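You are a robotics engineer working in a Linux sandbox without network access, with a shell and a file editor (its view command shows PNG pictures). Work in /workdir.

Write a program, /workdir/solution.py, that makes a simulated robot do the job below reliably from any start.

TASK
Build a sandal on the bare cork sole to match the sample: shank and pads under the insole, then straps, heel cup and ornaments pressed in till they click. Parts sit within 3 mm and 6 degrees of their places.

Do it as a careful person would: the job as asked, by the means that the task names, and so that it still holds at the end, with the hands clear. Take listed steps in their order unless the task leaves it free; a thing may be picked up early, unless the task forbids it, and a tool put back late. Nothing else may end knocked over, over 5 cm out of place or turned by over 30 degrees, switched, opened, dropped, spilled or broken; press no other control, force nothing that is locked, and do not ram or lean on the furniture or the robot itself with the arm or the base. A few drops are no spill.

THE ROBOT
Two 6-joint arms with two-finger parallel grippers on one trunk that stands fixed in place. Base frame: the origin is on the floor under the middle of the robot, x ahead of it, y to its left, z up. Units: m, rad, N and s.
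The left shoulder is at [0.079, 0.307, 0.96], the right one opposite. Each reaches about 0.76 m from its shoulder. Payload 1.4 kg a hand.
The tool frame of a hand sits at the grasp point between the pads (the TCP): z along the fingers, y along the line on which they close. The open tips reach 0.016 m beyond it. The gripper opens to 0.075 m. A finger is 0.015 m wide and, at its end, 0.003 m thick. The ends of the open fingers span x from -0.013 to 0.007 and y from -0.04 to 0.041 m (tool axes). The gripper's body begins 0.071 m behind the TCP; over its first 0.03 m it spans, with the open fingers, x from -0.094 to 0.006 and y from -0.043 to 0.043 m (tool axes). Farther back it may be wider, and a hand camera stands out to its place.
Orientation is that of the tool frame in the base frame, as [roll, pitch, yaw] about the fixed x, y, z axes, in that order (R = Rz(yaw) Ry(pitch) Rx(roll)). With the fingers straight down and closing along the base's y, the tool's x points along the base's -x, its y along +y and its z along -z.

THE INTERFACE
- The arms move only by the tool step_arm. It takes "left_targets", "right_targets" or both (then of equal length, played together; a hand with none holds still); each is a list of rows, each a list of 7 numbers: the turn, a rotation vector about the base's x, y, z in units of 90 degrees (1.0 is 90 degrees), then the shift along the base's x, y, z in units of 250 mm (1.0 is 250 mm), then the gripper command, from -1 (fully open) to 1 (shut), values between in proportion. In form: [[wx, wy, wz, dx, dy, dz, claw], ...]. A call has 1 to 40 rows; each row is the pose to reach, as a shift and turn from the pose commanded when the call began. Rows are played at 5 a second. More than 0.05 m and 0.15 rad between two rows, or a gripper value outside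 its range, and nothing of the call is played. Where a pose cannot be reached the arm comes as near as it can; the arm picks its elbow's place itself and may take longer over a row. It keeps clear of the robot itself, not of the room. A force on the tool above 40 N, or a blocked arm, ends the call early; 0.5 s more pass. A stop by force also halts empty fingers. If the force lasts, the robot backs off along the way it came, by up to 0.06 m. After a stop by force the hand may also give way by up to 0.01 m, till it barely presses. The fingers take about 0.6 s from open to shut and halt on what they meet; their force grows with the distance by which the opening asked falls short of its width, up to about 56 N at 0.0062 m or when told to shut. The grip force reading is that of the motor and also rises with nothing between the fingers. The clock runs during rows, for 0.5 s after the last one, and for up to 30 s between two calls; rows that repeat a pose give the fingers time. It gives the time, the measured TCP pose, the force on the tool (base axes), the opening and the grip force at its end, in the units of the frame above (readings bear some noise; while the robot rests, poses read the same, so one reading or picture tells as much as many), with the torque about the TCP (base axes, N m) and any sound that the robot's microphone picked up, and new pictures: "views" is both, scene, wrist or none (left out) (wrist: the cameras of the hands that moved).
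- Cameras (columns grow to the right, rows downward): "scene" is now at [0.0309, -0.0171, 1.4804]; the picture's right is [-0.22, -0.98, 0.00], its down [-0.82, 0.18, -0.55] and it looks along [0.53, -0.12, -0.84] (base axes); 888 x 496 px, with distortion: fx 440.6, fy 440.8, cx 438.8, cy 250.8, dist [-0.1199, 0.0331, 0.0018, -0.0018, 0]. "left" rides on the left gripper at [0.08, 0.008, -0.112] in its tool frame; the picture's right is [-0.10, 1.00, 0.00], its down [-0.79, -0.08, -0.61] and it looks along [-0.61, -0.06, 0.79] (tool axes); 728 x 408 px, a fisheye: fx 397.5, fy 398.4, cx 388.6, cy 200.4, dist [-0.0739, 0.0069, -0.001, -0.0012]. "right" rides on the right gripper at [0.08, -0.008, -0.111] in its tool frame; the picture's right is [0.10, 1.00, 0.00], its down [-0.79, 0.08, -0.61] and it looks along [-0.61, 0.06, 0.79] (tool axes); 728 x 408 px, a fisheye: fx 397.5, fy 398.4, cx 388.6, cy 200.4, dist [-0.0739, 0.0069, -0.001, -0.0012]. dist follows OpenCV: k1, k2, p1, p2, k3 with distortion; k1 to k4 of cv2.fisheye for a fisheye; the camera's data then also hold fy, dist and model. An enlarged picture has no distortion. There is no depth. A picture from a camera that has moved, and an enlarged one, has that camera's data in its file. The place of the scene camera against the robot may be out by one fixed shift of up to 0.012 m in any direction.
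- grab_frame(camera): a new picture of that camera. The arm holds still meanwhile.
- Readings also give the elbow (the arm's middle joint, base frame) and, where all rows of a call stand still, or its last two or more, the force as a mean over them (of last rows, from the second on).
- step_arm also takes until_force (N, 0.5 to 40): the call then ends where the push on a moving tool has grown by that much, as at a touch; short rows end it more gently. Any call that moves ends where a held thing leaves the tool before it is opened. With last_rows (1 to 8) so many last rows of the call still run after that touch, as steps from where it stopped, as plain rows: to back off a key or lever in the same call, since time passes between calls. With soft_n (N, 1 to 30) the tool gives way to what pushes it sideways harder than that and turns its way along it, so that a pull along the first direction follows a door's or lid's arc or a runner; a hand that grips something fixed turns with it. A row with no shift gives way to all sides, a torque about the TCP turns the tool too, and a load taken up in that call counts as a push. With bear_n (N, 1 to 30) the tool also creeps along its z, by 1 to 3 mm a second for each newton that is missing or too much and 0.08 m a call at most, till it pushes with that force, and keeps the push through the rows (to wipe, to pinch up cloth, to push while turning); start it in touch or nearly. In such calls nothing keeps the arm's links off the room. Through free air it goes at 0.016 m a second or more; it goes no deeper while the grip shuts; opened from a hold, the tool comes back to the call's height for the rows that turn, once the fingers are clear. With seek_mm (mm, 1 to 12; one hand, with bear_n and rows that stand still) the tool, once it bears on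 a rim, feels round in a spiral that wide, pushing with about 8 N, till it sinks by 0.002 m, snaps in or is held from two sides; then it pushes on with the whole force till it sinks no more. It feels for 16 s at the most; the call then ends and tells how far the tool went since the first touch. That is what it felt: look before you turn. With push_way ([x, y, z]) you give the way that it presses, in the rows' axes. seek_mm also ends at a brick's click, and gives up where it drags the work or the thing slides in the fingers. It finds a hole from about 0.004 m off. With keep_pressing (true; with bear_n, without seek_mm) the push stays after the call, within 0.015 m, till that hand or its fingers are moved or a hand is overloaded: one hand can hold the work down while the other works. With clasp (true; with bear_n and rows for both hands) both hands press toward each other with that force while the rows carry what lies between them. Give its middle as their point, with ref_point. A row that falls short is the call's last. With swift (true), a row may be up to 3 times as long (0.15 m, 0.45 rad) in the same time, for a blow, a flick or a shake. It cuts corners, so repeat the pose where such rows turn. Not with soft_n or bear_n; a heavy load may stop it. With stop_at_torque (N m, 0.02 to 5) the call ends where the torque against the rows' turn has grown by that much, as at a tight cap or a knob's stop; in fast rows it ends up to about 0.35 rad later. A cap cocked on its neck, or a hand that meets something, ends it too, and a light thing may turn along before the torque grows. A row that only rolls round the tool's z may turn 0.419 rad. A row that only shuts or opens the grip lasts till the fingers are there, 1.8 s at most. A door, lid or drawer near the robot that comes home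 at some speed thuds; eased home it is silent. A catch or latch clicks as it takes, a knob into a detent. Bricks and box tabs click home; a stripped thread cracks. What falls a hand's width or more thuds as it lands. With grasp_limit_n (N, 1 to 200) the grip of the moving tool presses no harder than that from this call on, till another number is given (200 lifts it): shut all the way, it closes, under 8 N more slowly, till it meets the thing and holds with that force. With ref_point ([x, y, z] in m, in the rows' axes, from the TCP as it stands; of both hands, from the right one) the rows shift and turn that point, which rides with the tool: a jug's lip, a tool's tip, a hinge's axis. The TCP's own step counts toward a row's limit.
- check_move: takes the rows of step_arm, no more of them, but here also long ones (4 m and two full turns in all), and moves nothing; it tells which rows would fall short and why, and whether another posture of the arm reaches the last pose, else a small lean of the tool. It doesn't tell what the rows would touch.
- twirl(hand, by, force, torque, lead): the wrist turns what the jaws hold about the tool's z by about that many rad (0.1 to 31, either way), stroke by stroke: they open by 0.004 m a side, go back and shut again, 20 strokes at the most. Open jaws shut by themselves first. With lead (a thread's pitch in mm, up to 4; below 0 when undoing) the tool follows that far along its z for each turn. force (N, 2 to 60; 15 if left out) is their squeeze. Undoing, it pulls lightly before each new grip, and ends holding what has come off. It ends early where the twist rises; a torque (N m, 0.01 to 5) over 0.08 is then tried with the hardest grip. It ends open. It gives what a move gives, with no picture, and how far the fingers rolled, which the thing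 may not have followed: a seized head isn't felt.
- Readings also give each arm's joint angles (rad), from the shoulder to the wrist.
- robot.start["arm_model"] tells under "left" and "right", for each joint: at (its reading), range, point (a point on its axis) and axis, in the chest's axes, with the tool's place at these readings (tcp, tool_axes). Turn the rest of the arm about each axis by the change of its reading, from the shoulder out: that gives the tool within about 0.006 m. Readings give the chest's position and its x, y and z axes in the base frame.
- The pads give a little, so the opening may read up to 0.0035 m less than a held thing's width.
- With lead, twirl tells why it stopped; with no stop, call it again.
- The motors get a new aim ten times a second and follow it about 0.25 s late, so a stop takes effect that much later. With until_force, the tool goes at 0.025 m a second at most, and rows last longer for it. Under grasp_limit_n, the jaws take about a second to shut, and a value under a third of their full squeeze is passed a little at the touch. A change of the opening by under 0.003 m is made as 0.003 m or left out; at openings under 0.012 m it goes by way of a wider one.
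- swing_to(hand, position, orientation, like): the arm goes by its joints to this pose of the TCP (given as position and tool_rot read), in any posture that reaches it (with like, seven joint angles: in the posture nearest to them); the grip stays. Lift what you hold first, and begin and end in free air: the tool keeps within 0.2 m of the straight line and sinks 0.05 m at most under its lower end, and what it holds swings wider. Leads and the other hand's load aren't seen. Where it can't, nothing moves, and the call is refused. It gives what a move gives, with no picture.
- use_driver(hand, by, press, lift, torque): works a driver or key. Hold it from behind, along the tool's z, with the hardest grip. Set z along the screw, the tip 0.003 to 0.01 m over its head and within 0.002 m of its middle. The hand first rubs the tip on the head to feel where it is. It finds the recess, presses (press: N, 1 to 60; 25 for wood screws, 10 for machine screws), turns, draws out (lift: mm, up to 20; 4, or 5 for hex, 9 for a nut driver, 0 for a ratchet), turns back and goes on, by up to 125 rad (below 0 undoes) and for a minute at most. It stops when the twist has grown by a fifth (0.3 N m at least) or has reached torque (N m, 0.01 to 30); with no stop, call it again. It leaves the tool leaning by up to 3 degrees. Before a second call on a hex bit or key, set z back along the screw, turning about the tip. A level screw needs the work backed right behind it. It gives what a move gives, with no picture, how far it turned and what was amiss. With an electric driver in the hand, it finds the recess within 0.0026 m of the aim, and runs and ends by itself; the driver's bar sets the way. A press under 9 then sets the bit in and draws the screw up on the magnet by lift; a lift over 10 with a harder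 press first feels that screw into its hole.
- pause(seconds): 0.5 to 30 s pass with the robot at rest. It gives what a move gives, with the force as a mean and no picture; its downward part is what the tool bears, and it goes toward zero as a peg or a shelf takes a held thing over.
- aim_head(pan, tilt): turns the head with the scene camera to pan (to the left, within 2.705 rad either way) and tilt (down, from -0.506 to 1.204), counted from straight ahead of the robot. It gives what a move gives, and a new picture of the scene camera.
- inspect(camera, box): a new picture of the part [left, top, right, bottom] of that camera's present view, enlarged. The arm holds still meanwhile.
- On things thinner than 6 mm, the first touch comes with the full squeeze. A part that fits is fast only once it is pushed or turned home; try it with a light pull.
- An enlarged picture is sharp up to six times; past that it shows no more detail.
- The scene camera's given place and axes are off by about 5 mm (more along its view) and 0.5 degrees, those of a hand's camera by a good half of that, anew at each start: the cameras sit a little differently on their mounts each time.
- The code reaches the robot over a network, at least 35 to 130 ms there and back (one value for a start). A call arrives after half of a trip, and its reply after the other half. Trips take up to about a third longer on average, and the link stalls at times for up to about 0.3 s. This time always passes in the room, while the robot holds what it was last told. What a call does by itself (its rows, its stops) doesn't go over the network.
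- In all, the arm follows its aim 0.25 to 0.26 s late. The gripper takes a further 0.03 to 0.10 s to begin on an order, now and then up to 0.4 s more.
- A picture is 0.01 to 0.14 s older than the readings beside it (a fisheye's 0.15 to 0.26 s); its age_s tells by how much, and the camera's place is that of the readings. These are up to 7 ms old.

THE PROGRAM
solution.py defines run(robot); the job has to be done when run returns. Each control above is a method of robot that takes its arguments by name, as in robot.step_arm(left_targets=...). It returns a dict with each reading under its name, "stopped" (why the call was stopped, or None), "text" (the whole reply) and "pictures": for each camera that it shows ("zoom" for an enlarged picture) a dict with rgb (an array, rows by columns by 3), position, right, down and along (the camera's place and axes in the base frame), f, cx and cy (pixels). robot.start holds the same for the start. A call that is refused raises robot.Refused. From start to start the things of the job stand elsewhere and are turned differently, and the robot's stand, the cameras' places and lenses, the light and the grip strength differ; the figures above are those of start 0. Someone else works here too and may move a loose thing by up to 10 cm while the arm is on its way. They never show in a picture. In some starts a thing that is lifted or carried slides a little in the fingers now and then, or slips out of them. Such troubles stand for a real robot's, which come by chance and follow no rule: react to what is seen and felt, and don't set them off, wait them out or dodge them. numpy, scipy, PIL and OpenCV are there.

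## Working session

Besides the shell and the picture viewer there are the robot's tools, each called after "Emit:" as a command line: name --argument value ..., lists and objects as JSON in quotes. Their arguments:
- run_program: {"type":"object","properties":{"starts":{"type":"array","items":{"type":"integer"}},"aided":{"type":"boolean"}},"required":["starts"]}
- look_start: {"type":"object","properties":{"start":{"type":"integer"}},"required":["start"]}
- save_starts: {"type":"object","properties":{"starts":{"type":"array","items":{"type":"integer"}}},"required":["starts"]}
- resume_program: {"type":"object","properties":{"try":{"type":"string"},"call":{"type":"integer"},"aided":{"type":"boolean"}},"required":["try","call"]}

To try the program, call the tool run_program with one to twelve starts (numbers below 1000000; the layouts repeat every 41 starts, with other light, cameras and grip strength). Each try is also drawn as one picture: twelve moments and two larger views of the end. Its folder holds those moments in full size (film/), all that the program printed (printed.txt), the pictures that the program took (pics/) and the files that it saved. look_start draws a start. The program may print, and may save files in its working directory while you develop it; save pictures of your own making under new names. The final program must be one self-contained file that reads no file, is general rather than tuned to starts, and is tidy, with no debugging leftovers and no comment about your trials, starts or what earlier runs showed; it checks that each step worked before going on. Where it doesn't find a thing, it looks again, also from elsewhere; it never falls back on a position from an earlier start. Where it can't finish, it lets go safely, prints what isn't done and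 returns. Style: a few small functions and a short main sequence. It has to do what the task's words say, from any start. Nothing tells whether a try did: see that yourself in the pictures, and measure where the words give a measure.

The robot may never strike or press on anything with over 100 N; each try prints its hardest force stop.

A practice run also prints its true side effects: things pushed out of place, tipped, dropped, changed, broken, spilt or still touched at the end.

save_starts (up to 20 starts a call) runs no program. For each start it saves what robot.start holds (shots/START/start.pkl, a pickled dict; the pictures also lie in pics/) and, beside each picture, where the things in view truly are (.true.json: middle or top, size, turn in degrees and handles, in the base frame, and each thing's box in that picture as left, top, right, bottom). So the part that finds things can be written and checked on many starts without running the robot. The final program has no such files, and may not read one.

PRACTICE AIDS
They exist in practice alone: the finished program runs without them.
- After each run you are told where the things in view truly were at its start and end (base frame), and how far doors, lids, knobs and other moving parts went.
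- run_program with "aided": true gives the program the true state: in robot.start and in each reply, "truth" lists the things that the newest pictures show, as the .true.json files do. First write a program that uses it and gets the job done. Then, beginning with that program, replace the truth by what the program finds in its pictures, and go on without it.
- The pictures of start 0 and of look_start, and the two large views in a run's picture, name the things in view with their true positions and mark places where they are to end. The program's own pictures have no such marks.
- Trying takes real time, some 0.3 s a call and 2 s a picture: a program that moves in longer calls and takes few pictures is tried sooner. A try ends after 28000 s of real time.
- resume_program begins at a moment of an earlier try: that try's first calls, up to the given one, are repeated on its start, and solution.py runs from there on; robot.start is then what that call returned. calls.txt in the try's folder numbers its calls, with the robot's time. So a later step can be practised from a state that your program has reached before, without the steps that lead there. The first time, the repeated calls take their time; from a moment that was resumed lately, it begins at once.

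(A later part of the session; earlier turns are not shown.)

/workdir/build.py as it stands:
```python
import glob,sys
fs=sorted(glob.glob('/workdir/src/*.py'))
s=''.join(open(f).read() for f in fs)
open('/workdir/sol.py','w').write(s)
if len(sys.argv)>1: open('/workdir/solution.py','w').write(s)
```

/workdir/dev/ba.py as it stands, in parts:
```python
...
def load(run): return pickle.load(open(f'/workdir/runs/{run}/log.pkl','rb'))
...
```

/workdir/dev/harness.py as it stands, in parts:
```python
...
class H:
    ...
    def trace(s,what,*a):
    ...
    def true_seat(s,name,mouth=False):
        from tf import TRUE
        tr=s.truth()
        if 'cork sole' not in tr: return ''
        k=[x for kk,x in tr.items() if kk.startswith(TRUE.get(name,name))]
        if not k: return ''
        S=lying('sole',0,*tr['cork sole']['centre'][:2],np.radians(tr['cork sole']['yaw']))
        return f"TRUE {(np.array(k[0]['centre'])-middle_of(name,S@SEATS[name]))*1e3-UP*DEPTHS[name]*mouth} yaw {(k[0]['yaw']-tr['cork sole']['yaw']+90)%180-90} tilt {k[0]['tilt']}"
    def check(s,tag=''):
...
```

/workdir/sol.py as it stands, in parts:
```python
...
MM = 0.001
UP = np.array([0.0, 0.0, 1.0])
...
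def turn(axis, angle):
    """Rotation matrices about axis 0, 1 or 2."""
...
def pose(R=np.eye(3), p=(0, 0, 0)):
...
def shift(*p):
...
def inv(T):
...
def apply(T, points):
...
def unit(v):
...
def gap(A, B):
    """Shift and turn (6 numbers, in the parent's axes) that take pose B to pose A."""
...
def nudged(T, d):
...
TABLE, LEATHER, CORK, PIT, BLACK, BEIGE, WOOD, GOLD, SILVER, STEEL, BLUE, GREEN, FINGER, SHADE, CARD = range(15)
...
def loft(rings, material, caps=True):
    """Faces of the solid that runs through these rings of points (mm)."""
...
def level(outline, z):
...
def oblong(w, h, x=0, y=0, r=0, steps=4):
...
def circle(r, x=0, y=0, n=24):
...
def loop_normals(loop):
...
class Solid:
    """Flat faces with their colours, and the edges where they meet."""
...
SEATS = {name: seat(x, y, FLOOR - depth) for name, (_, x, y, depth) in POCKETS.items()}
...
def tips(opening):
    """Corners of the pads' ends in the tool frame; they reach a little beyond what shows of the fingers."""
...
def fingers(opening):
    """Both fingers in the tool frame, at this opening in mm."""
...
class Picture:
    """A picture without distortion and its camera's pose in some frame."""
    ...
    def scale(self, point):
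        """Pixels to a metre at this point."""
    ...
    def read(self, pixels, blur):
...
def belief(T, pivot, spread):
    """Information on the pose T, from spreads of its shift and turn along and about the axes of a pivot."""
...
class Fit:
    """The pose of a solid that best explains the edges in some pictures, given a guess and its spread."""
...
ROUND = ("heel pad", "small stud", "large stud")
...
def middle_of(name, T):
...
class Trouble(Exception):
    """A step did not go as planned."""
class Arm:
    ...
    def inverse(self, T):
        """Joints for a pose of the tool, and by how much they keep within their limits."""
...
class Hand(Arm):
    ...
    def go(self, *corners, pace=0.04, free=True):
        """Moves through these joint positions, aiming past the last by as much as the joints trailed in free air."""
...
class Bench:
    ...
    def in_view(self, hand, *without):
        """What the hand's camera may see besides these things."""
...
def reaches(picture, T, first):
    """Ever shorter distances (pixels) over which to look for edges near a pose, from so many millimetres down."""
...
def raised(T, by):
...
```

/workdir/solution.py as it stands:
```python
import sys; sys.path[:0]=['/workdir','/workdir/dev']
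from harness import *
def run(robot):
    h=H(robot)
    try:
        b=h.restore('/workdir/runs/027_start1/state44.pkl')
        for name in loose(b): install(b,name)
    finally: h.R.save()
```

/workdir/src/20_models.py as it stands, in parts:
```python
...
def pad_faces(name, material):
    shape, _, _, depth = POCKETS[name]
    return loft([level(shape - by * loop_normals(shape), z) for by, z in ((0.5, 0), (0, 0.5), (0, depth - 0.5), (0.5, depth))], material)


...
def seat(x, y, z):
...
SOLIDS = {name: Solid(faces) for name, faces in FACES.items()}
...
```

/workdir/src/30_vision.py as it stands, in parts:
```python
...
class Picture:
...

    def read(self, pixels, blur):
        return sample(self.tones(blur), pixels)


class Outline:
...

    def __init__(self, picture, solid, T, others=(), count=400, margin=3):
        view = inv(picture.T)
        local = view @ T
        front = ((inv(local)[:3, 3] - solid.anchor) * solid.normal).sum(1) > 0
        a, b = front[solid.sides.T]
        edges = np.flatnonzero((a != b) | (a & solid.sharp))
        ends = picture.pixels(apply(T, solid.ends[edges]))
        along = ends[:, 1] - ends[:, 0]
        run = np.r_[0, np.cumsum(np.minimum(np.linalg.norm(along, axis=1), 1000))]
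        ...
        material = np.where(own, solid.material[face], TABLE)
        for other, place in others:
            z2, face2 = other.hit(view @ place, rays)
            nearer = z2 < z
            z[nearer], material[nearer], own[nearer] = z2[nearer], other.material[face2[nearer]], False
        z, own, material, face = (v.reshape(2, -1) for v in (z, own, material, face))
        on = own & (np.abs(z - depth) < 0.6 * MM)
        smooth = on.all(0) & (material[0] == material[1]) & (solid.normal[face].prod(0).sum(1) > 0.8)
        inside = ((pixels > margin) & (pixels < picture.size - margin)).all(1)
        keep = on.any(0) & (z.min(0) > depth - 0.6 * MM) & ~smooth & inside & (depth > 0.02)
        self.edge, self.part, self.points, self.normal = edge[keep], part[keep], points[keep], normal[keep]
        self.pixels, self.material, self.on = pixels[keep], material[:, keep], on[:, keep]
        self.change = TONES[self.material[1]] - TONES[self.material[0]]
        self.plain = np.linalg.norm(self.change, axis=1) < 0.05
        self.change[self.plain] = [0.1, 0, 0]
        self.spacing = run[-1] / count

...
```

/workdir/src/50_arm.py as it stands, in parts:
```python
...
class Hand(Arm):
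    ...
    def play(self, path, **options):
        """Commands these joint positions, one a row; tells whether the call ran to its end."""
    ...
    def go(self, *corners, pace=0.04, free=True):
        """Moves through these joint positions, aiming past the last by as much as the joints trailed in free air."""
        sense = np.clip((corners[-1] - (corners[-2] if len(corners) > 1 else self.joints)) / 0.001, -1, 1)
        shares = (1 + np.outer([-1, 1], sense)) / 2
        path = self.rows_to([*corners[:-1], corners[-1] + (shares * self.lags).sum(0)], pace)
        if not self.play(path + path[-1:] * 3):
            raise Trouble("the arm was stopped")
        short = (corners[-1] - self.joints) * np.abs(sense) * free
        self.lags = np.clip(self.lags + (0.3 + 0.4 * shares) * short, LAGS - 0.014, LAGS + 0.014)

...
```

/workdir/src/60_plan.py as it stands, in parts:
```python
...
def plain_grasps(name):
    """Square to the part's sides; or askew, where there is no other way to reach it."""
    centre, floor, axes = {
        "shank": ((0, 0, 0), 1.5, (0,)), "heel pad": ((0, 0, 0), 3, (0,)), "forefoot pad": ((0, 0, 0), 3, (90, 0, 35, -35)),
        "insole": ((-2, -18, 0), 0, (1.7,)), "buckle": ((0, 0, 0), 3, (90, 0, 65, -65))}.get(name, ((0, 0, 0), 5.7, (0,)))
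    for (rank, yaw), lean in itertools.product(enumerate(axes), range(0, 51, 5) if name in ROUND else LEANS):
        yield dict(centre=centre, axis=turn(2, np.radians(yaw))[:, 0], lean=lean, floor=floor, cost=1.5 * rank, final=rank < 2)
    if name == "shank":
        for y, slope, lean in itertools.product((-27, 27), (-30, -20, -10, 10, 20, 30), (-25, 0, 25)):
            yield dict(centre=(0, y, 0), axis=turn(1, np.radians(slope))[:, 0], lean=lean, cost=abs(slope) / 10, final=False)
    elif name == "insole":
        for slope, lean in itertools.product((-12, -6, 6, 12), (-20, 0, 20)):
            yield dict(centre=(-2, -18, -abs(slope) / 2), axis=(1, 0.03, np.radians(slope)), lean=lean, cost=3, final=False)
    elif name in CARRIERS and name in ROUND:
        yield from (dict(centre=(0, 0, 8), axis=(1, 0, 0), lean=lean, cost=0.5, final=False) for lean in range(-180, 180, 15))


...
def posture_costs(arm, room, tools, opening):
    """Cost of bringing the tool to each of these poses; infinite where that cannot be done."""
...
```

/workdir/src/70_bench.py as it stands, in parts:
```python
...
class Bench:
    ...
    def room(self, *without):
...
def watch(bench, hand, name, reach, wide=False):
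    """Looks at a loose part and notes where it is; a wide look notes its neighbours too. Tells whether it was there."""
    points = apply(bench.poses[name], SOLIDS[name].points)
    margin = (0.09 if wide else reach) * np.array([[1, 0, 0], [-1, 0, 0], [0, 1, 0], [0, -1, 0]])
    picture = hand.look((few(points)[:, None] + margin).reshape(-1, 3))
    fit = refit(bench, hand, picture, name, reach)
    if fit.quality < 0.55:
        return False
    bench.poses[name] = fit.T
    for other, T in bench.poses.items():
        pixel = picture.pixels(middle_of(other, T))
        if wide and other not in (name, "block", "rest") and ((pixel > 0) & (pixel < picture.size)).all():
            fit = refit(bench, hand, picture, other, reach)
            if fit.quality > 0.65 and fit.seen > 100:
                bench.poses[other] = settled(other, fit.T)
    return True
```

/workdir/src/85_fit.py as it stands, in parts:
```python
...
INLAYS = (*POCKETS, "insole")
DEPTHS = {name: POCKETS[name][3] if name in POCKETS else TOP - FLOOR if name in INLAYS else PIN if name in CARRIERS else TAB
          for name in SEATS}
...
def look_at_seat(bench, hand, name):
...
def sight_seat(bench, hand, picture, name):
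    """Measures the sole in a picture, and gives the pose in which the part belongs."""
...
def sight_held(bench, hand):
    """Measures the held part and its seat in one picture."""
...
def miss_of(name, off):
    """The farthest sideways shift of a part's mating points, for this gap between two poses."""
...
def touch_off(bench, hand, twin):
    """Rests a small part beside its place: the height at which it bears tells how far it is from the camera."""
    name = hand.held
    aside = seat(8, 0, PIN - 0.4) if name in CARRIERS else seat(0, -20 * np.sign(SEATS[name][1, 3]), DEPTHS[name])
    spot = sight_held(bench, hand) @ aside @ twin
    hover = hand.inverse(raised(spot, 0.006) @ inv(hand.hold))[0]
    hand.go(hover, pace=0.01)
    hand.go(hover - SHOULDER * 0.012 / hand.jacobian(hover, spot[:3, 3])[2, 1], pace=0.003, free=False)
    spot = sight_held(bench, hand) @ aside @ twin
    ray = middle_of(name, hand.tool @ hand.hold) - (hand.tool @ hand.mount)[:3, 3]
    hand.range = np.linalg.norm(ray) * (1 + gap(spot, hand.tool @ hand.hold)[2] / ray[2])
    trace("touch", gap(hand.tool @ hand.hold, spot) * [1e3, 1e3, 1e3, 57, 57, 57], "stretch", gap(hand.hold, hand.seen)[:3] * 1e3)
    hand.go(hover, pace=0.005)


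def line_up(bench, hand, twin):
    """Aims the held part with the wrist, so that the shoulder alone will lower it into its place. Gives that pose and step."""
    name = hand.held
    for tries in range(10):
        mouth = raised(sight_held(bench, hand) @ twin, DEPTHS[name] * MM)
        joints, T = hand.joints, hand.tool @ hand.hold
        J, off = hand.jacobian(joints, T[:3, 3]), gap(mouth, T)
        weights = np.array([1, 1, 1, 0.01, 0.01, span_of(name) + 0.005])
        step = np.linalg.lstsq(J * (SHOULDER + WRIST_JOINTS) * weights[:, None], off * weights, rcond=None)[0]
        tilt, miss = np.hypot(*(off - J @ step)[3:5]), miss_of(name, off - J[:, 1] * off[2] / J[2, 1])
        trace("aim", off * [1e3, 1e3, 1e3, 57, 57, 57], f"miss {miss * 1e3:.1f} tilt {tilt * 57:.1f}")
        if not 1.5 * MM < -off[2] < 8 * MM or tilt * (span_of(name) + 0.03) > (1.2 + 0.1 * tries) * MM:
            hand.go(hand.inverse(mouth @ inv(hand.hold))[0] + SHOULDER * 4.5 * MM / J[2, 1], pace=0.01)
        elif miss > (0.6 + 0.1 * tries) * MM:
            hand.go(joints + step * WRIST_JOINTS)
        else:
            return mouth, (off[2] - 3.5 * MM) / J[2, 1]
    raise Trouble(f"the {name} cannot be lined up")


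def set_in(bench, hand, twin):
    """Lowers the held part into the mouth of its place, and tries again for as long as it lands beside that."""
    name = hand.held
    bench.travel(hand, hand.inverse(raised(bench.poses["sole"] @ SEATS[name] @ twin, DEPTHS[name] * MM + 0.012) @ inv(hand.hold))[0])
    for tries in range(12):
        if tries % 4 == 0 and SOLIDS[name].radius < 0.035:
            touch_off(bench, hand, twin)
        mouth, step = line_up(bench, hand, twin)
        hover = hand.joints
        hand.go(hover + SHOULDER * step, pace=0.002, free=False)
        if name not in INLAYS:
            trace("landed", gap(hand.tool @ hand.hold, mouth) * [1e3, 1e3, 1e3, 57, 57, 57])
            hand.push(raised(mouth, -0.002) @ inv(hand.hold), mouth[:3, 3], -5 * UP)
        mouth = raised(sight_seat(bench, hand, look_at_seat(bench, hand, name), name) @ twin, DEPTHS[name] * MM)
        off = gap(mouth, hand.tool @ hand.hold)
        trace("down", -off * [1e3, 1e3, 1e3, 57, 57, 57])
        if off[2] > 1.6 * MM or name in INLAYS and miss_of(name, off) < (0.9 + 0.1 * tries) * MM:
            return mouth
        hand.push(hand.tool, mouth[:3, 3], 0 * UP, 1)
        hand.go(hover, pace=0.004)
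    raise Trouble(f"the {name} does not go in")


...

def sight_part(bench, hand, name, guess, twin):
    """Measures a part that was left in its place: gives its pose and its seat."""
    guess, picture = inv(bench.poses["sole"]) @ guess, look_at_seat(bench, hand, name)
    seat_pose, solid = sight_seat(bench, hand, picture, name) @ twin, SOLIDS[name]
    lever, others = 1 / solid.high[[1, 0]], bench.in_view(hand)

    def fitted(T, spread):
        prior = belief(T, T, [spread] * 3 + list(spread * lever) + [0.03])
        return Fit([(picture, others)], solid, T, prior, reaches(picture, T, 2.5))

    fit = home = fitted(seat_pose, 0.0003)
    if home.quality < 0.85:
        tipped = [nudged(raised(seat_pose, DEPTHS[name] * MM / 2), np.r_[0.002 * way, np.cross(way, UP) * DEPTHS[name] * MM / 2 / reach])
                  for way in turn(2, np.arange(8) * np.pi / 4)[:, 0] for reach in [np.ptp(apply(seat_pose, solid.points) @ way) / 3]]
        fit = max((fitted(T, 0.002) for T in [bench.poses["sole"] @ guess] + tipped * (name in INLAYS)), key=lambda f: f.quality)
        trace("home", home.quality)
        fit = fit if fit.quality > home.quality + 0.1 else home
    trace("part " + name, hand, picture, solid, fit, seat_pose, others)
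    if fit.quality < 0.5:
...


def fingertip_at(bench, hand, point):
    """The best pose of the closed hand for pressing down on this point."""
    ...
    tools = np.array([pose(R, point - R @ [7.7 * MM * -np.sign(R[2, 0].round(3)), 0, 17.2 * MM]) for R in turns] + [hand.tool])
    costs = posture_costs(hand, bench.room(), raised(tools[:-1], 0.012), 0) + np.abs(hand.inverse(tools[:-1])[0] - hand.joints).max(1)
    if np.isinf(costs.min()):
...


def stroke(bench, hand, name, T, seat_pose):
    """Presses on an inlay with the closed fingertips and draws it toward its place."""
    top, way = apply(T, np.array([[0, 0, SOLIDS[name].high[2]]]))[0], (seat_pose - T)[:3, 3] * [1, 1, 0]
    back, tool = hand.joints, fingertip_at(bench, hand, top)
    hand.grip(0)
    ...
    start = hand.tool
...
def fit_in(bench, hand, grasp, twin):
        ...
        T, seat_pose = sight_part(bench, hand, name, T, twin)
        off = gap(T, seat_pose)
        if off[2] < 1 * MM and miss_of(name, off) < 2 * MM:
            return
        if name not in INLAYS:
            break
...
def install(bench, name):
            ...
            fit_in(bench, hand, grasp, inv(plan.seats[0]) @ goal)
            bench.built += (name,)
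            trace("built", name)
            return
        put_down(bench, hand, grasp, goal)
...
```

View /workdir/v/m.png

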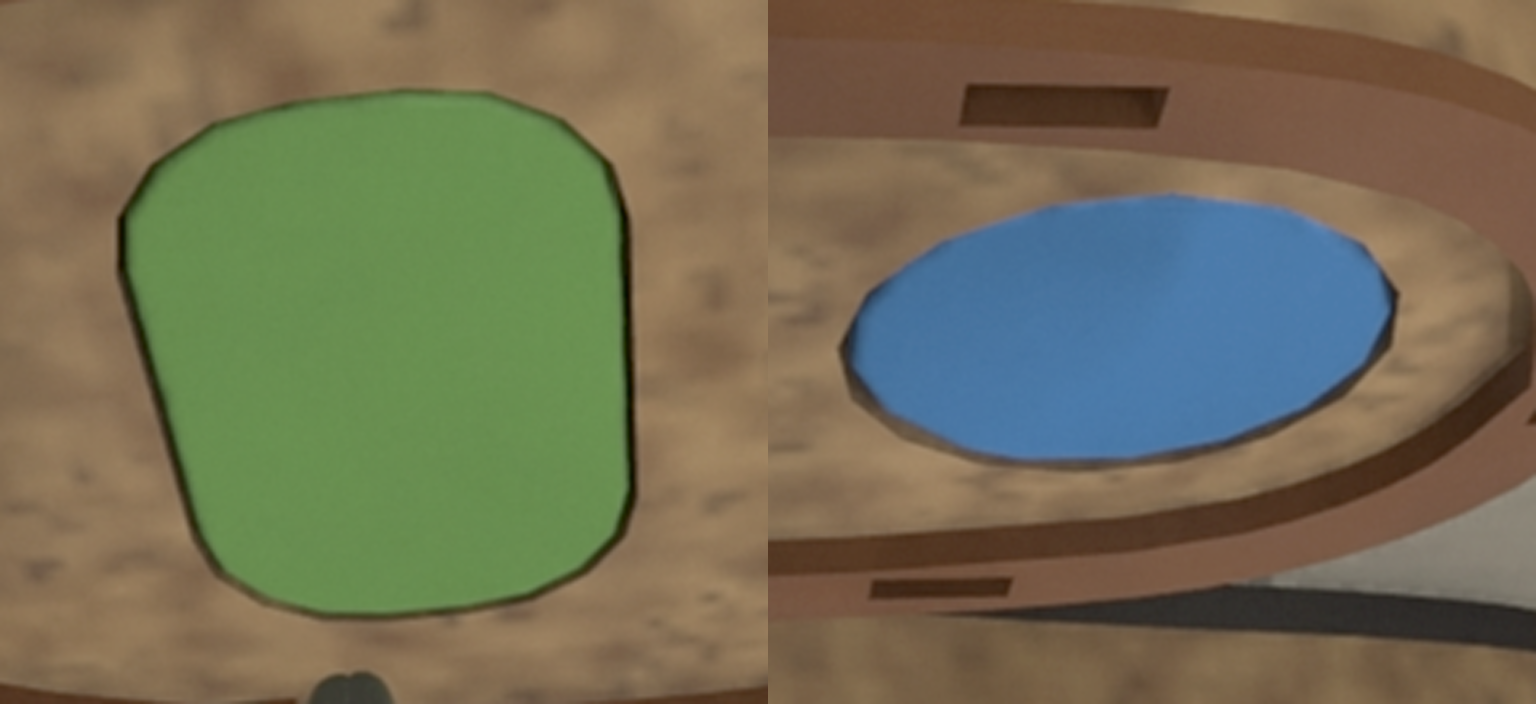

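```bash
cd /workdir && cat > /tmp/a.py <<'E'
import sys; sys.path[:0]=['/workdir','/workdir/dev']
from harness import *
L=pickle.load(open('runs/032_start1/log.pkl','rb')); F=pickle.load(open('runs/032_start1/fits.pkl','rb'))
def view(n,what):
    e=next(f for f in F if f[0]==n and f[1].startswith(what)); p=Picture(L[n]['pictures']['zoom'],e[2]['T']); return p,e[3],[(fingers(round(e[6],1)),e[5])]
def test(S,ns,what,yaws=(0,)):
    out=[]
    for n in ns:
        p,T,o=view(n,what); r=unit(T[:3,3]-p.T[:3,3])
        f=max((Fit([(p,o)],S,T@pose(turn(2,y)),[.003]*3+[.02,.02,.06],np.geomspace(1.5,.25,5)*MM*p.scale(T[:3,3])) for y in yaws),key=lambda f:f.quality)
        out.append((f.quality,(f.T-T)[:3,3]@r*1e3))
    return np.array(out).T
np.set_printoptions(precision=2)
for nn,r,b in itertools.product((16,),(17.6,18),(0.4,0.8,1.2)):
    S=Solid(loft([level(circle(rr,n=nn),z) for rr,z in ((r-b,0),(r,b),(r,9-b),(r-b,9))],BLUE))
    print(nn,r,b,*test(S,(8,15,19),'hold',np.radians([0,7,14])))
for r,b,st in itertools.product((10,11,12,13,14),(0.4,0.8),(4,)):
    sh=oblong(52,30,r=r,steps=st); S=Solid(loft([level(sh-by*loop_normals(sh),z) for by,z in ((b,0),(0,b),(0,9-b),(b,9))],GREEN))
    print(r,b,*test(S,(33,37,44,46),('hold','fore')))
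E
python3 /tmp/a.py
```

```text
16 17.6 0.4 [0.78 0.73 0.63] [-2.75 -1.71 -1.77]
16 17.6 0.8 [0.78 0.71 0.68] [-3.89 -3.22 -3.56]
16 17.6 1.2 [0.71 0.66 0.59] [-6.85 -5.79 -5.8 ]
16 18 0.4 [0.84 0.76 0.65] [0.73 0.41 0.01]
16 18 0.8 [0.79 0.79 0.72] [-0.94 -1.34 -0.91]
16 18 1.2 [0.73 0.71 0.62] [-3.97 -3.16 -3.77]
10 0.4 [0.46 0.49 0.47 0.38] [0.44 2.26 2.37 1.18]
10 0.8 [0.44 0.46 0.46 0.42] [-0.34  2.17  2.35  0.78]
11 0.4 [0.68 0.62 0.57 0.53] [0.31 0.95 1.12 0.95]
11 0.8 [0.62 0.64 0.53 0.49] [-0.42  1.09  1.11 -0.06]
12 0.4 [0.9  0.85 0.71 0.58] [ 0.21  0.   -0.04 -0.39]
12 0.8 [0.9  0.85 0.65 0.54] [-0.42 -0.11 -0.26 -1.25]
13 0.4 [0.57 0.68 0.68 0.48] [-1.61 -1.3  -1.23 -1.  ]
13 0.8 [0.54 0.6  0.57 0.49] [-1.6  -1.89 -1.44 -2.62]
14 0.4 [0.43 0.44 0.46 0.45] [-2.43 -2.49 -2.03 -1.71]
14 0.8 [0.42 0.39 0.47 0.42] [-2.76 -3.64 -2.38 -2.3 ]
```

```bash
cd /workdir && python3 - <<'E'
p='src/20_models.py'; s=open(p).read()
s=s.replace("((0.5, 0), (0, 0.5), (0, depth - 0.5), (0.5, depth))","((0.9, 0), (0, 0.9), (0, depth - 0.9), (0.9, depth))")
open(p,'w').write(s)
p='src/85_fit.py'; s=open(p).read()
old=s[s.index('def sight_part'):s.index('def fingertip_at')]
new='''def tipped(name, T):
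    """Poses of an inlay that has caught on one side of its hollow."""
    rise = DEPTHS[name] * MM / 2
    for way in turn(2, np.arange(8) * np.pi / 4)[:, 0]:
        slope = 3 * rise / np.ptp(apply(T, SOLIDS[name].points) @ way)
        yield nudged(T, np.r_[0.002 * way + rise * UP, slope * np.cross(way, UP)])


def sight_part(bench, hand, name, guess, twin):
    """Measures a part that was left in its place: gives its pose and its seat. Its range from the camera is in some doubt."""
    guess, picture = inv(bench.poses["sole"]) @ guess, look_at_seat(bench, hand, name)
    seat_pose, solid, others = sight_seat(bench, hand, picture, name) @ twin, SOLIDS[name], bench.in_view(hand)

    def fitted(T, spread):
        prior = belief(T, T, spread * np.r_[1, 1, 1, 1 / solid.high[[1, 0]], 1 / solid.radius])
        return Fit([(picture, others)], solid, T, prior, reaches(picture, T, 2.5))

    fit = fitted(seat_pose, 0.0005)
    if fit.quality < 0.85:
        guesses = [seat_pose, bench.poses["sole"] @ guess, *(tipped(name, seat_pose) if name in INLAYS else ())]
        trace("home", fit.quality)
        fit = max(fit, *(fitted(T, 0.002) for T in guesses), key=lambda f: f.quality + 0.08 * (f is fit))
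    trace("part " + name, hand, picture, solid, fit, seat_pose, others)
    if fit.quality < 0.5:
        raise Trouble(f"the {name} is not at its place")
    ray = unit(fit.T[:3, 3] - picture.T[:3, 3])
    return shift(ray * np.clip((seat_pose - fit.T)[:3, 3] @ ray, -0.005, 0.005)) @ fit.T, seat_pose


def unseated(name, T, seat_pose):
    """The farthest that a point of the part lies from its place; a round part may be turned."""
    off = gap(T, seat_pose) * [1, 1, 1, 1, 1, name not in ROUND]
    return np.linalg.norm(off[:3] + np.cross(off[3:], SOLIDS[name].points @ T[:3, :3].T), axis=1).max()


'''
s=s.replace(old,new)
s=s.replace('''        off = gap(T, seat_pose)
        if off[2] < 1 * MM and miss_of(name, off) < 2 * MM:
            return
''','''        trace("unseated", unseated(name, T, seat_pose) * 1e3)
        if unseated(name, T, seat_pose) < 1.8 * MM:
            return
''')
s=s.replace('''(seat_pose - T)[:3, 3] * [1, 1, 0]
''','''((seat_pose - T)[:3, 3] + 0.01 * T[:3, 2]) * [1, 1, 0]
''')
s=s.replace('''    hand.go(hover, pace=0.005)


def line_up''','''    hand.go(hover, hand.inverse(raised(spot @ inv(aside @ twin) @ twin, DEPTHS[name] * MM + 0.005) @ inv(hand.hold))[0], pace=0.006)


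def line_up''')
open(p,'w').write(s)
E
python3 build.py; sed -i "s#027_start1/state44#032_start1/state29#" solution.py
```

```text
(no output)
```

Emit:
resume_program --try "032_start1" --call 121 --aided true

```text
start 1: the program crashed; ended at 373 s after 101 calls; force stops 0; side effects: none; picture: runs/033_start1/film.png
truly, at the start (base frame, m): cork sole middle [0.469, -0.041, 0.757], turned -180.0 degrees; shoe shank middle [0.551, 0.269, 0.755], turned 153.0 degrees; heel pad middle [0.648, 0.252, 0.744], turned 70.0 degrees; forefoot pad middle [0.463, 0.159, 0.744], turned -9.0 degrees; leather insole middle [0.344, 0.203, 0.756], turned 174.0 degrees; heel cup middle [0.467, -0.251, 0.763], turned 175.0 degrees; toe strap middle [0.341, -0.083, 0.749], turned 13.0 degrees; wide strap middle [0.309, -0.253, 0.757], turned -78.0 degrees; instep strap middle [0.621, -0.466, 0.753], turned -133.0 degrees; small dome stud middle [0.367, -0.228, 0.747], turned -10.0 degrees; sandal buckle middle [0.601, -0.367, 0.762], turned 178.0 degrees; large dome stud middle [0.514, -0.439, 0.747], turned -109.0 degrees; insole rest middle [0.344, 0.204, 0.747], turned -96.0 degrees; vacuum flask middle [0.4, -0.82, 1.086], turned 0.0 degrees; ornament stand middle [0.564, -0.366, 0.749], turned -92.0 degrees; shank block middle [0.551, 0.269, 0.746], turned -117.0 degrees
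truly, at the end (base frame, m): cork sole middle [0.469, -0.04, 0.757], turned -180.0 degrees; shoe shank middle [0.47, -0.023, 0.768], turned 1.0 degrees; leather insole middle [0.469, -0.041, 0.773], turned -180.0 degrees; heel cup middle [0.467, -0.251, 0.763], turned 175.0 degrees; toe strap middle [0.341, -0.083, 0.749], turned 13.0 degrees; wide strap middle [0.309, -0.253, 0.757], turned -78.0 degrees; instep strap middle [0.621, -0.466, 0.753], turned -133.0 degrees; small dome stud middle [0.367, -0.228, 0.747], turned -10.0 degrees; sandal buckle middle [0.601, -0.367, 0.762], turned 178.0 degrees; large dome stud middle [0.514, -0.439, 0.747], turned -109.0 degrees; finished sandal middle [0.614, 0.021, 0.795], turned 174.0 degrees; insole rest middle [0.344, 0.204, 0.747], turned -96.0 degrees; sample sign middle [0.64, -0.255, 0.765], turned -90.0 degrees; ornament stand middle [0.564, -0.366, 0.749], turned -92.0 degrees
Traceback (most recent call last):
  File "solution.py", line 7, in run
    for name in loose(b): install(b,name)
                          ~~~~~~~^^^^^^^^
  File "/workdir/sol.py", line 1646, in install
    fit_in(bench, hand, grasp, inv(plan.seats[0]) @ goal)
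    ~~~~~~^^^^^^^^^^^^^^^^^^^^^^^^^^^^^^^^^^^^^^^^^^^^^^^
  File "/workdir/sol.py", line 1629, in fit_in
    T, seat_pose = sight_part(bench, hand, name, T, twin)
                   ~~~~~~~~~~^^^^^^^^^^^^^^^^^^^^^^^^^^^^
  File "/workdir/sol.py", line 1570, in sight_part
    seat_pose, solid, others = sight_seat(bench, hand, picture, name) @ twin, SOLIDS[name], bench.in_view(hand)
                               ~~~~~~~~~~^^^^^^^^^^^^^^^^^^^^^^^^^^^^
  File "/workdir/sol.py", line 1464, in sight_seat
    raise Trouble("the sole is not where it was")
sol.Trouble: the sole is not where it was
```

```bash
cd /workdir && cat > tr.sh <<'E'
#!/bin/bash
# tr.sh [run] : compact trace of a run
d=$(ls -d /workdir/runs/${1:-[0-9]}* | tail -1); echo $d; sed -E 's/ +/ /g; s/\[ /[/g; s/\. / /g; s/\.\]/]/g; s/-0 /0 /g' $d/trace.txt | cut -c1-170
E
chmod +x tr.sh; ./tr.sh | grep -v "sole . q 0.[89]\|hold .* q 0.9"
```

```text
/workdir/runs/033_start1
[2] forefoot pad l q 0.95 n 500 [4 1.3 -1.6 0.1 0.4 -0.4]
[2] sample l q 0.93 n 112 [2.7 -2 -2.4 0 0.2 -1.4]
[4] forefoot pad l q 0.91 n 500 [0.6 -0.6 -0.5 -0.1 -0.5 -0.1]
[5] at grasp [0.8 -0.5 0.4 -2.6 -3.5 -2.5]
[6] gripped forefoot pad 29.0 29.999999999969994 6.3
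[10] hold forefoot pad l q 0.89 n 474 [-1.1 0.2 -2.2 0.5 1.2 -0.3]
[13] hold forefoot pad l q 0.88 n 355 [1.1 -0.1 1.3 -0.3 -0.9 0.2]
[13] touch [-2.1 1.7 0 0.3 -0.5 0.3] stretch [0.2 0 -0.4] TRUE [-2.642 21.14 -0.6 ] yaw 0.0 tilt 0
[15] hold forefoot pad l q 0.87 n 473 [-0.7 0 -0.1 -0.3 -0.2 0.2]
[15] aim [0.2 -1.7 -1.4 0.1 0.1 -0.8] miss 2.4 tilt 0.3 TRUE [0.358 1.14 1.4 ] yaw 0.0 tilt 1
[17] hold forefoot pad l q 0.88 n 473 [-0.3 0.1 0.2 0.3 0.1 -0.1]
[17] aim [0.7 -0.3 -1.6 -0.3 -0.2 0.2] miss 1.3 tilt 0.2 TRUE [-0.642 0.14 1.4 ] yaw 0.0 tilt 1
[19] hold forefoot pad l q 0.88 n 464 [-1 0.2 0.6 0.4 0.6 -0.6]
[19] aim [-1.6 1.5 -4.1 -0.1 -0.4 0.6] miss 1.1 tilt 0.9 TRUE [1.358 -1.86 4.4 ] yaw 0.0 tilt 1
[21] aim [0 0.1 -4.2 -0.3 -0.6 -0.1] miss 1.3 tilt 0.9 TRUE [0.358 -0.86 4.4 ] yaw 0.0 tilt 1
[23] aim [-2.3 2.1 -4.9 -0.2 -0.2 0.4] miss 1.6 tilt 1.0 TRUE [2.358 -2.86 5.4 ] yaw 0.0 tilt 1
[25] aim [-2.2 2.3 -4.9 -0.2 -0.3 0.2] miss 1.7 tilt 1.1 TRUE [2.358 -2.86 5.4 ] yaw 0.0 tilt 1
[27] hold forefoot pad l q 0.89 n 464 [0.1 0 -0.1 -0.3 -0.1 0 ]
[27] aim [-0.7 1 -4.6 -0.3 -0.6 -0.3] miss 0.5 tilt 1.1 TRUE [1.358 -1.86 4.4 ] yaw 1.0 tilt 1
[29] down [-0.6 0.4 -0.5 0.6 1 0.3] TRUE [-0.642 0.14 -0.6 ] yaw 1.0 tilt 1
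[32] home 0.8311688311688312
[32] part forefoot pad l q 0.83 n 375 [-0.6 0.4 0.7 0.2 0.8 1.1]
[32] unseated 0.8592229060810324
[32] BUILT forefoot pad TRUE [-0.642 0.14 -0.6 ] yaw 1.0 tilt 0
[32] CHECKPOINT forefoot pad t 278.8 wall 48
[34] sole l q 0.43 n 110 [-4 17.9 -2 0.3 0.1 1.7]
[34] buckle l q 0.00 n 0 [0 0 0 0 0 0]
[34] stand l q 0.00 n 0 [0 0 0 0 0 0]
[34] wide strap l q 0.59 n 299 [-8.9 15.8 -0.4 0.4 0.2 -2 ]
[34] heel cup l q 0.95 n 127 [-10.8 20.7 -1 1.5 -0.3 0.1]
[34] toe strap l q 0.60 n 393 [-4.4 10.5 -1.2 -0.1 -0.4 -0.5]
[34] instep strap l q 0.00 n 0 [0 0 0 0 0 0]
[34] small stud l q 0.70 n 322 [-7.4 18 0.1 0 0 0 ]
[34] large stud l q 0.00 n 0 [0 0 0 0 0 0]
[37] at grasp [1.1 0.3 0.6 -0.5 -0.3 0.1]
[38] gripped insole 63.0 63.8606813518271 11.5
[42] aim [-0.2 -2.5 -12.7 0.2 -0.2 0.1] miss 6.2 tilt 1.0 TRUE [0 1.001 12 ] yaw 0.0 tilt 0
[44] aim [-1.1 0.2 -2.9 -0.1 0.3 0.1] miss 0.7 tilt 0.1 TRUE [1 -0.999 2 ] yaw 0.0 tilt 0
[46] down [1.2 -0.2 2.9 0.1 -0.3 -0.1] TRUE [1 -0.999 2 ] yaw 0.0 tilt 0
[49] aim [-1.1 0.8 -3.4 -0.2 0.4 0.1] miss 0.3 tilt 0.5 TRUE [1 -1.999 3 ] yaw 0.0 tilt 0
[51] down [0.8 -0.7 2.9 0.3 -0.3 -0.1] TRUE [1 -1.999 2 ] yaw 0.0 tilt 0
[54] aim [-2 1.7 -5.2 -0.2 0.7 0.1] miss 1.0 tilt 0.7 TRUE [2 -2.999 5 ] yaw 0.0 tilt 0
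[56] aim [-0.1 2.5 -3.2 0.1 0.5 0.3] miss 2.4 tilt 0.8 TRUE [0 -3.999 3 ] yaw 0.0 tilt 0
[58] aim [0.8 0.5 -3.5 0.2 0.3 0.1] miss 1.9 tilt 0.4 TRUE [-1 -1.999 3 ] yaw 0.0 tilt 0
[60] aim [0 0.9 -3.5 0.2 0.4 0 ] miss 1.0 tilt 0.4 TRUE [0 -1.999 3 ] yaw 0.0 tilt 0
[62] aim [-1.3 -0.3 -3.4 -0.2 0.5 -0.1] miss 1.3 tilt 0.2 TRUE [1 -0.999 3 ] yaw 0.0 tilt 0
[64] aim [-1 1.4 -4.2 0.2 0.5 0.2] miss 0.8 tilt 0.3 TRUE [1 -2.999 4 ] yaw 0.0 tilt 0
[66] down [2.5 -2.5 3.1 -0.4 -0.9 -0.2] TRUE [3 -3.999 2 ] yaw 0.0 tilt 0
[69] aim [-2.2 2.4 -3.2 0.2 0.8 0.1] miss 2.4 tilt 0.5 TRUE [3 -2.999 3 ] yaw 0.0 tilt 0
[71] aim [-1.2 0.5 -2.7 -0.1 0.4 0.1] miss 0.7 tilt 0.3 TRUE [1 -1.999 2 ] yaw 0.0 tilt 0
[73] down [1.4 -0.5 2.6 0.2 -0.3 -0.1] TRUE [1 -1.999 2 ] yaw 0.0 tilt 0
[76] aim [-2.3 1.6 -3.1 -0.2 0.4 0.1] miss 2.0 tilt 0.7 TRUE [2 -2.999 3 ] yaw 0.0 tilt 0
[78] aim [-1.2 2 -3.2 0.3 0.2 0.2] miss 1.6 tilt 0.3 TRUE [1 -2.999 3 ] yaw 0.0 tilt 0
[80] aim [1 -0.9 -3.3 -0.5 0 0.1] miss 2.6 tilt 0.4 TRUE [-1 0.001 3 ] yaw 0.0 tilt 1
[82] aim [-1.9 1.4 -3.8 0.1 0.4 -0.1] miss 1.2 tilt 0.3 TRUE [2 -2.999 3 ] yaw 1.0 tilt 0
[84] aim [-1.3 1 -2.9 0 0.3 0 ] miss 0.7 tilt 0.3 TRUE [1 -1.999 2 ] yaw 0.0 tilt 0
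[86] down [1.3 -0.8 2.8 0 -0.4 -0.1] TRUE [1 -1.999 2 ] yaw 0.0 tilt 0
[89] aim [-1.3 0.9 -2.9 -0.1 0.4 0 ] miss 0.6 tilt 0.4 TRUE [1 -1.999 2 ] yaw 0.0 tilt 0
[91] aim [-1.3 0.8 -2.9 -0.2 0.4 0 ] miss 0.6 tilt 0.4 TRUE [1 -1.999 2 ] yaw 0.0 tilt 0
[93] down [1.3 -0.8 2.9 0.1 -0.5 0 ] TRUE [1 -1.999 2 ] yaw 0.0 tilt 0
[96] aim [-0.6 0.3 -3.2 -0.3 0.3 0 ] miss 0.6 tilt 0.5 TRUE [0 -0.999 3 ] yaw 0.0 tilt 0
[98] down [0.7 -0.3 3 0.3 -0.4 0 ] TRUE [0 -0.999 2 ] yaw 0.0 tilt 0
[101] sole l q 0.32 n 596 [2 -1.3 2.4 -0.7 -0.2 0.3]
```

```bash
cd /workdir && ./tr.sh | grep "insole" | head -8; python3 mont.py v/m.png 3 0.7 runs/033_start1/f0034_insole.jpg runs/033_start1/f0036_insole.jpg runs/033_start1/f0040_hold*.jpg runs/033_start1/f0044_hold*.jpg runs/033_start1/f0046_sole.jpg runs/033_start1/f0101_sole.jpg; python3 - <<'E'
import pickle,collections
L=pickle.load(open('/workdir/runs/033_start1/log.pkl','rb'))
d=collections.Counter(); n=collections.Counter()
for e in L[1:]: d[e['call']]+=e['wall']; n[e['call']]+=1
print(d,n)
E
```

```text
[34] insole l q 0.97 n 235 [6.8 7.7 -1.3 0.2 0.1 -1.7]
[36] insole l q 0.92 n 257 [-0.8 -2.8 -1.3 0 0.1 -0.4]
[38] gripped insole 63.0 63.8606813518271 11.5
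[40] hold insole l q 0.89 n 230 [-0.3 -1.4 0 -0.2 -0.3 1 ]
[42] hold insole l q 0.88 n 227 [0 -0.2 0.2 0.1 -0.3 0 ]
[44] hold insole l q 0.87 n 229 [0 -0.2 0.1 0 0 0 ]
[49] hold insole l q 0.83 n 231 [0 -0.1 0 0.1 0 0 ]
[54] hold insole l q 0.83 n 230 [0 0.2 0 0.1 -0.1 0 ]
Counter({'step_arm': 85.49652099609375, 'inspect': 36.645875692367554}) Counter({'step_arm': 57, 'inspect': 44})
```

View /workdir/v/m.png

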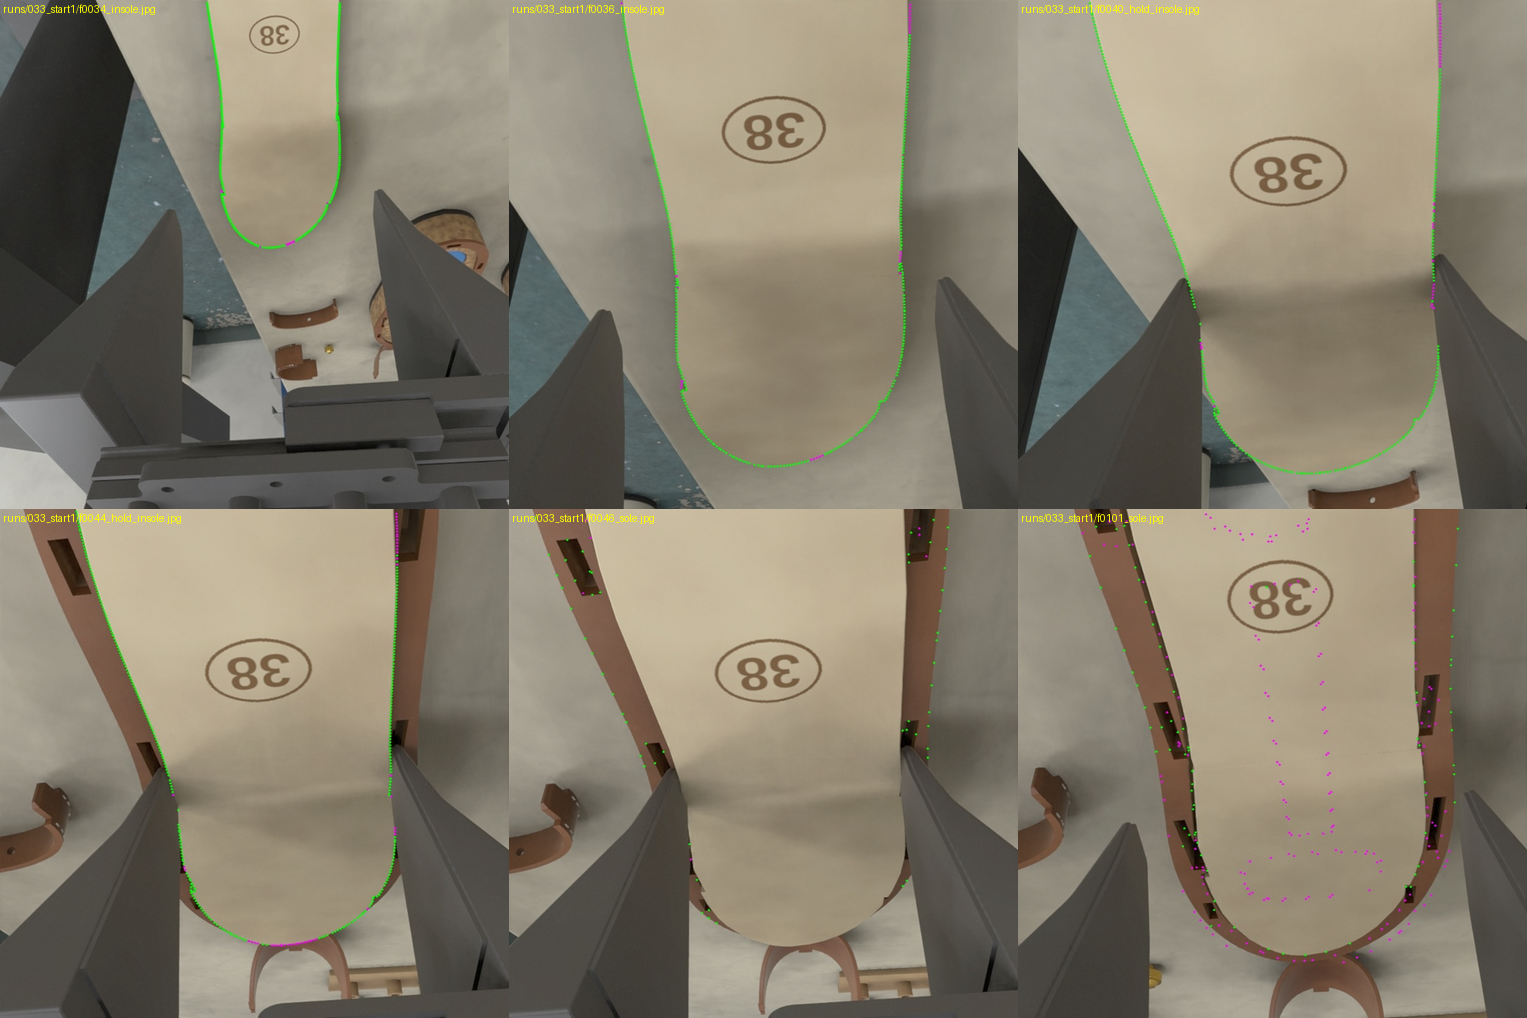

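```bash
cd /workdir && cat > /tmp/a.py <<'E'
import sys; sys.path[:0]=['/workdir','/workdir/dev']
from harness import *
F=pickle.load(open('runs/033_start1/fits.pkl','rb'))
for n,what,p,T,G,tool,w in F:
    if n in (13,29,36,40,44,46,51,86) and what.startswith(('hold','sole','insole')): print(n,what,apply(inv(T)@tool,tips(w))[:,2]*1e3, 'toolz',tool[:3,2])
E
python3 /tmp/a.py
```

```text
13 hold forefoot pad [12.5 12.1  4.7  4.4] toolz [ 0.5 -0.  -0.9]
13 sole [43.3 43.2 35.5 35.3] toolz [ 0.5 -0.  -0.9]
29 sole [43.  42.7 35.4 35.1] toolz [ 0.5 -0.  -0.9]
36 insole [38.1 37.5 32.8 32.3] toolz [-0.  -0.3 -0.9]
40 hold insole [ 2.5  2.2 -2.7 -3.1] toolz [-0.  -0.3 -0.9]
44 hold insole [ 2.4  1.7 -2.8 -3.5] toolz [-0.  -0.3 -0.9]
44 sole [39.2 38.9 34.  33.6] toolz [-0.  -0.3 -0.9]
46 sole [39.2 38.9 33.9 33.6] toolz [-0.  -0.3 -0.9]
51 sole [39.2 38.9 34.  33.6] toolz [-0.  -0.3 -0.9]
86 sole [39.1 38.9 33.6 33.4] toolz [-0.  -0.4 -0.9]
```

```bash
cd /workdir && cat > /tmp/a.py <<'E'
import sys; sys.path[:0]=['/workdir','/workdir/dev']
from harness import *
for run,ns in (('033',(4,5,6,36,37,38)),('032',(4,5,6,33,34,35))):
    L=pickle.load(open(f'runs/{run}_start1/log.pkl','rb'))
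    for n in ns:
        e=L[n]; print(run,n,e['call'],e.get('left_position'),e.get('left_joint angles'),e.get('time_s'),len(e['args'].get('left_targets',[])))
E
python3 /tmp/a.py
```

```text
033 4 inspect None None None 0
033 5 step_arm [0.4581, 0.1621, 0.7559] [0.349, 0.632, 0.0, 1.998, 0.031, 1.662, 0.195] 240.3 8
033 6 step_arm [0.4605, 0.1617, 0.7563] [0.347, 0.634, 0.0, 1.995, 0.023, 1.655, 0.19] 242.1 2
033 36 inspect None None None 0
033 37 step_arm [0.3442, 0.2263, 0.7692] [0.197, 0.422, 0.0, 2.218, 0.496, 1.218, -1.424] 292.7 8
033 38 step_arm [0.3429, 0.2266, 0.767] [0.199, 0.431, 0.0, 2.218, 0.494, 1.22, -1.421] 294.5 2
032 4 inspect None None None 0
032 5 step_arm [0.6435, 0.2527, 0.755] [0.098, 1.07, 0.0, 1.206, 0.229, 1.672, 0.162] 191.7 8
032 6 step_arm [0.6433, 0.2525, 0.7533] [0.098, 1.077, 0.0, 1.196, 0.236, 1.672, 0.162] 193.4 2
032 33 inspect None None None 0
032 34 step_arm [0.4586, 0.1619, 0.7556] [0.346, 0.639, 0.0, 1.983, 0.049, 1.655, 0.195] 240.8 8
032 35 step_arm [0.4607, 0.161, 0.7561] [0.347, 0.639, 0.0, 1.983, 0.038, 1.656, 0.195] 242.5 2
```

```bash
cd /workdir && python3 - <<'E'
p='src/50_arm.py'; s=open(p).read()
s=s.replace("if not self.play(path + path[-1:] * 3):","if not self.play(path + path[-1:] * 2 + [corners[-1] + self.lags.mean(0)]):")
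s=s.replace('''"""Moves through these joint positions, aiming past the last by as much as the joints trailed in free air."""''','''"""Moves through these joint positions, aiming past the last for a moment by as much as the joints trail."""''')
open(p,'w').write(s)
p='src/60_plan.py'; s=open(p).read()
s=s.replace('"insole": ((-2, -18, 0), 0, (1.7,))','"insole": ((-2, -18, 0), -1, (1.7,))').replace('"heel pad": ((0, 0, 0), 3, (0,)), "forefoot pad": ((0, 0, 0), 3,','"heel pad": ((0, 0, 0), 3.3, (0,)), "forefoot pad": ((0, 0, 0), 3.3,')
open(p,'w').write(s)
p='src/70_bench.py'; s=open(p).read()
s=s.replace('''        pixel = picture.pixels(middle_of(other, T))
        if wide and other not in (name, "block", "rest") and ((pixel > 0) & (pixel < picture.size)).all():
''','''        near = np.linalg.norm(middle_of(other, T) - picture.T[:3, 3]) < 0.33
        if wide and near and other not in (name, "block", "rest") and picture.shows(middle_of(other, T)):
''')
open(p,'w').write(s)
p='src/30_vision.py'; s=open(p).read()
s=s.replace('''    def read(self, pixels, blur):''','''    def shows(self, points, margin=0):
        pixels = self.pixels(points)
        return ((pixels > margin) & (pixels < self.size - margin)).all(-1)

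    def read(self, pixels, blur):''')
s=s.replace('''        inside = ((pixels > margin) & (pixels < picture.size - margin)).all(1)
        keep = on.any(0) & (z.min(0) > depth - 0.6 * MM) & ~smooth & inside & (depth > 0.02)''','''        keep = on.any(0) & (z.min(0) > depth - 0.6 * MM) & ~smooth & picture.shows(apply(T, points), 3) & (depth > 0.02)''')
s=s.replace("others=(), count=400, margin=3):","others=(), count=400):")
open(p,'w').write(s)
p='src/85_fit.py'; s=open(p).read()
s=s.replace('''def line_up(''','''def mouth_of(hand, seat_pose):
    """The pose at which the held part, or else the fingertips, come down on the rim of its place."""
    below = max(0, -apply(inv(hand.hold), tips(hand.width))[:, 2].min())
    return raised(seat_pose, DEPTHS[hand.held] * MM + below)


def line_up(''')
s=s.replace("mouth = raised(sight_held(bench, hand) @ twin, DEPTHS[name] * MM)","mouth = mouth_of(hand, sight_held(bench, hand) @ twin)")
s=s.replace("mouth = raised(sight_seat(bench, hand, look_at_seat(bench, hand, name), name) @ twin, DEPTHS[name] * MM)","mouth = mouth_of(hand, sight_seat(bench, hand, look_at_seat(bench, hand, name), name) @ twin)")
s=s.replace("hand.inverse(raised(bench.poses[\"sole\"] @ SEATS[name] @ twin, DEPTHS[name] * MM + 0.012) @ inv(hand.hold))[0])","hand.inverse(raised(mouth_of(hand, bench.poses[\"sole\"] @ SEATS[name] @ twin), 0.012) @ inv(hand.hold))[0])")
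s=s.replace("raised(spot @ inv(aside @ twin) @ twin, DEPTHS[name] * MM + 0.005)","raised(mouth_of(hand, spot @ inv(aside @ twin) @ twin), 0.006)")
s=s.replace('''    guess, picture = inv(bench.poses["sole"]) @ guess, look_at_seat(bench, hand, name)
    seat_pose, solid, others = sight_seat(bench, hand, picture, name) @ twin, SOLIDS[name], bench.in_view(hand)
''','''    guess, picture = inv(bench.poses["sole"]) @ guess, look_at_seat(bench, hand, name)
    bench.poses[name] = bench.poses["sole"] @ SEATS[name]
    seat_pose, solid, others = sight_seat(bench, hand, picture, name) @ twin, SOLIDS[name], bench.in_view(hand, name)
''')
s=s.replace('''    return shift(ray * np.clip((seat_pose - fit.T)[:3, 3] @ ray, -0.005, 0.005)) @ fit.T, seat_pose
''','''    bench.poses[name] = shift(ray * np.clip((seat_pose - fit.T)[:3, 3] @ ray, -0.005, 0.005)) @ fit.T
    return bench.poses[name], seat_pose
''')
s=s.replace('''            bench.built += (name,)
''','''            bench.built += (name,)
            del bench.poses[name]
''')
s=s.replace("posture_costs(hand, bench.room(), raised","posture_costs(hand, bench.room(name), raised").replace("def fingertip_at(bench, hand, point)","def fingertip_at(bench, hand, name, point)").replace("fingertip_at(bench, hand, top)","fingertip_at(bench, hand, name, top)")
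open(p,'w').write(s)
p='dev/harness.py'; s=open(p).read()
s=s.replace("""        return f"TRUE {(np.array(k[0]['centre'])-middle_of(name,S@SEATS[name]))*1e3-UP*DEPTHS[name]*mouth} yaw""","""        return f"TRUE {((np.array(k[0]['centre'])-middle_of(name,S@SEATS[name]))*1e3-UP*DEPTHS[name]*mouth).round(1)} yaw""")
open(p,'w').write(s)
E
python3 build.py; sed -i "s#032_start1/state29#033_start1/state32#" solution.py
```

```text
(no output)
```

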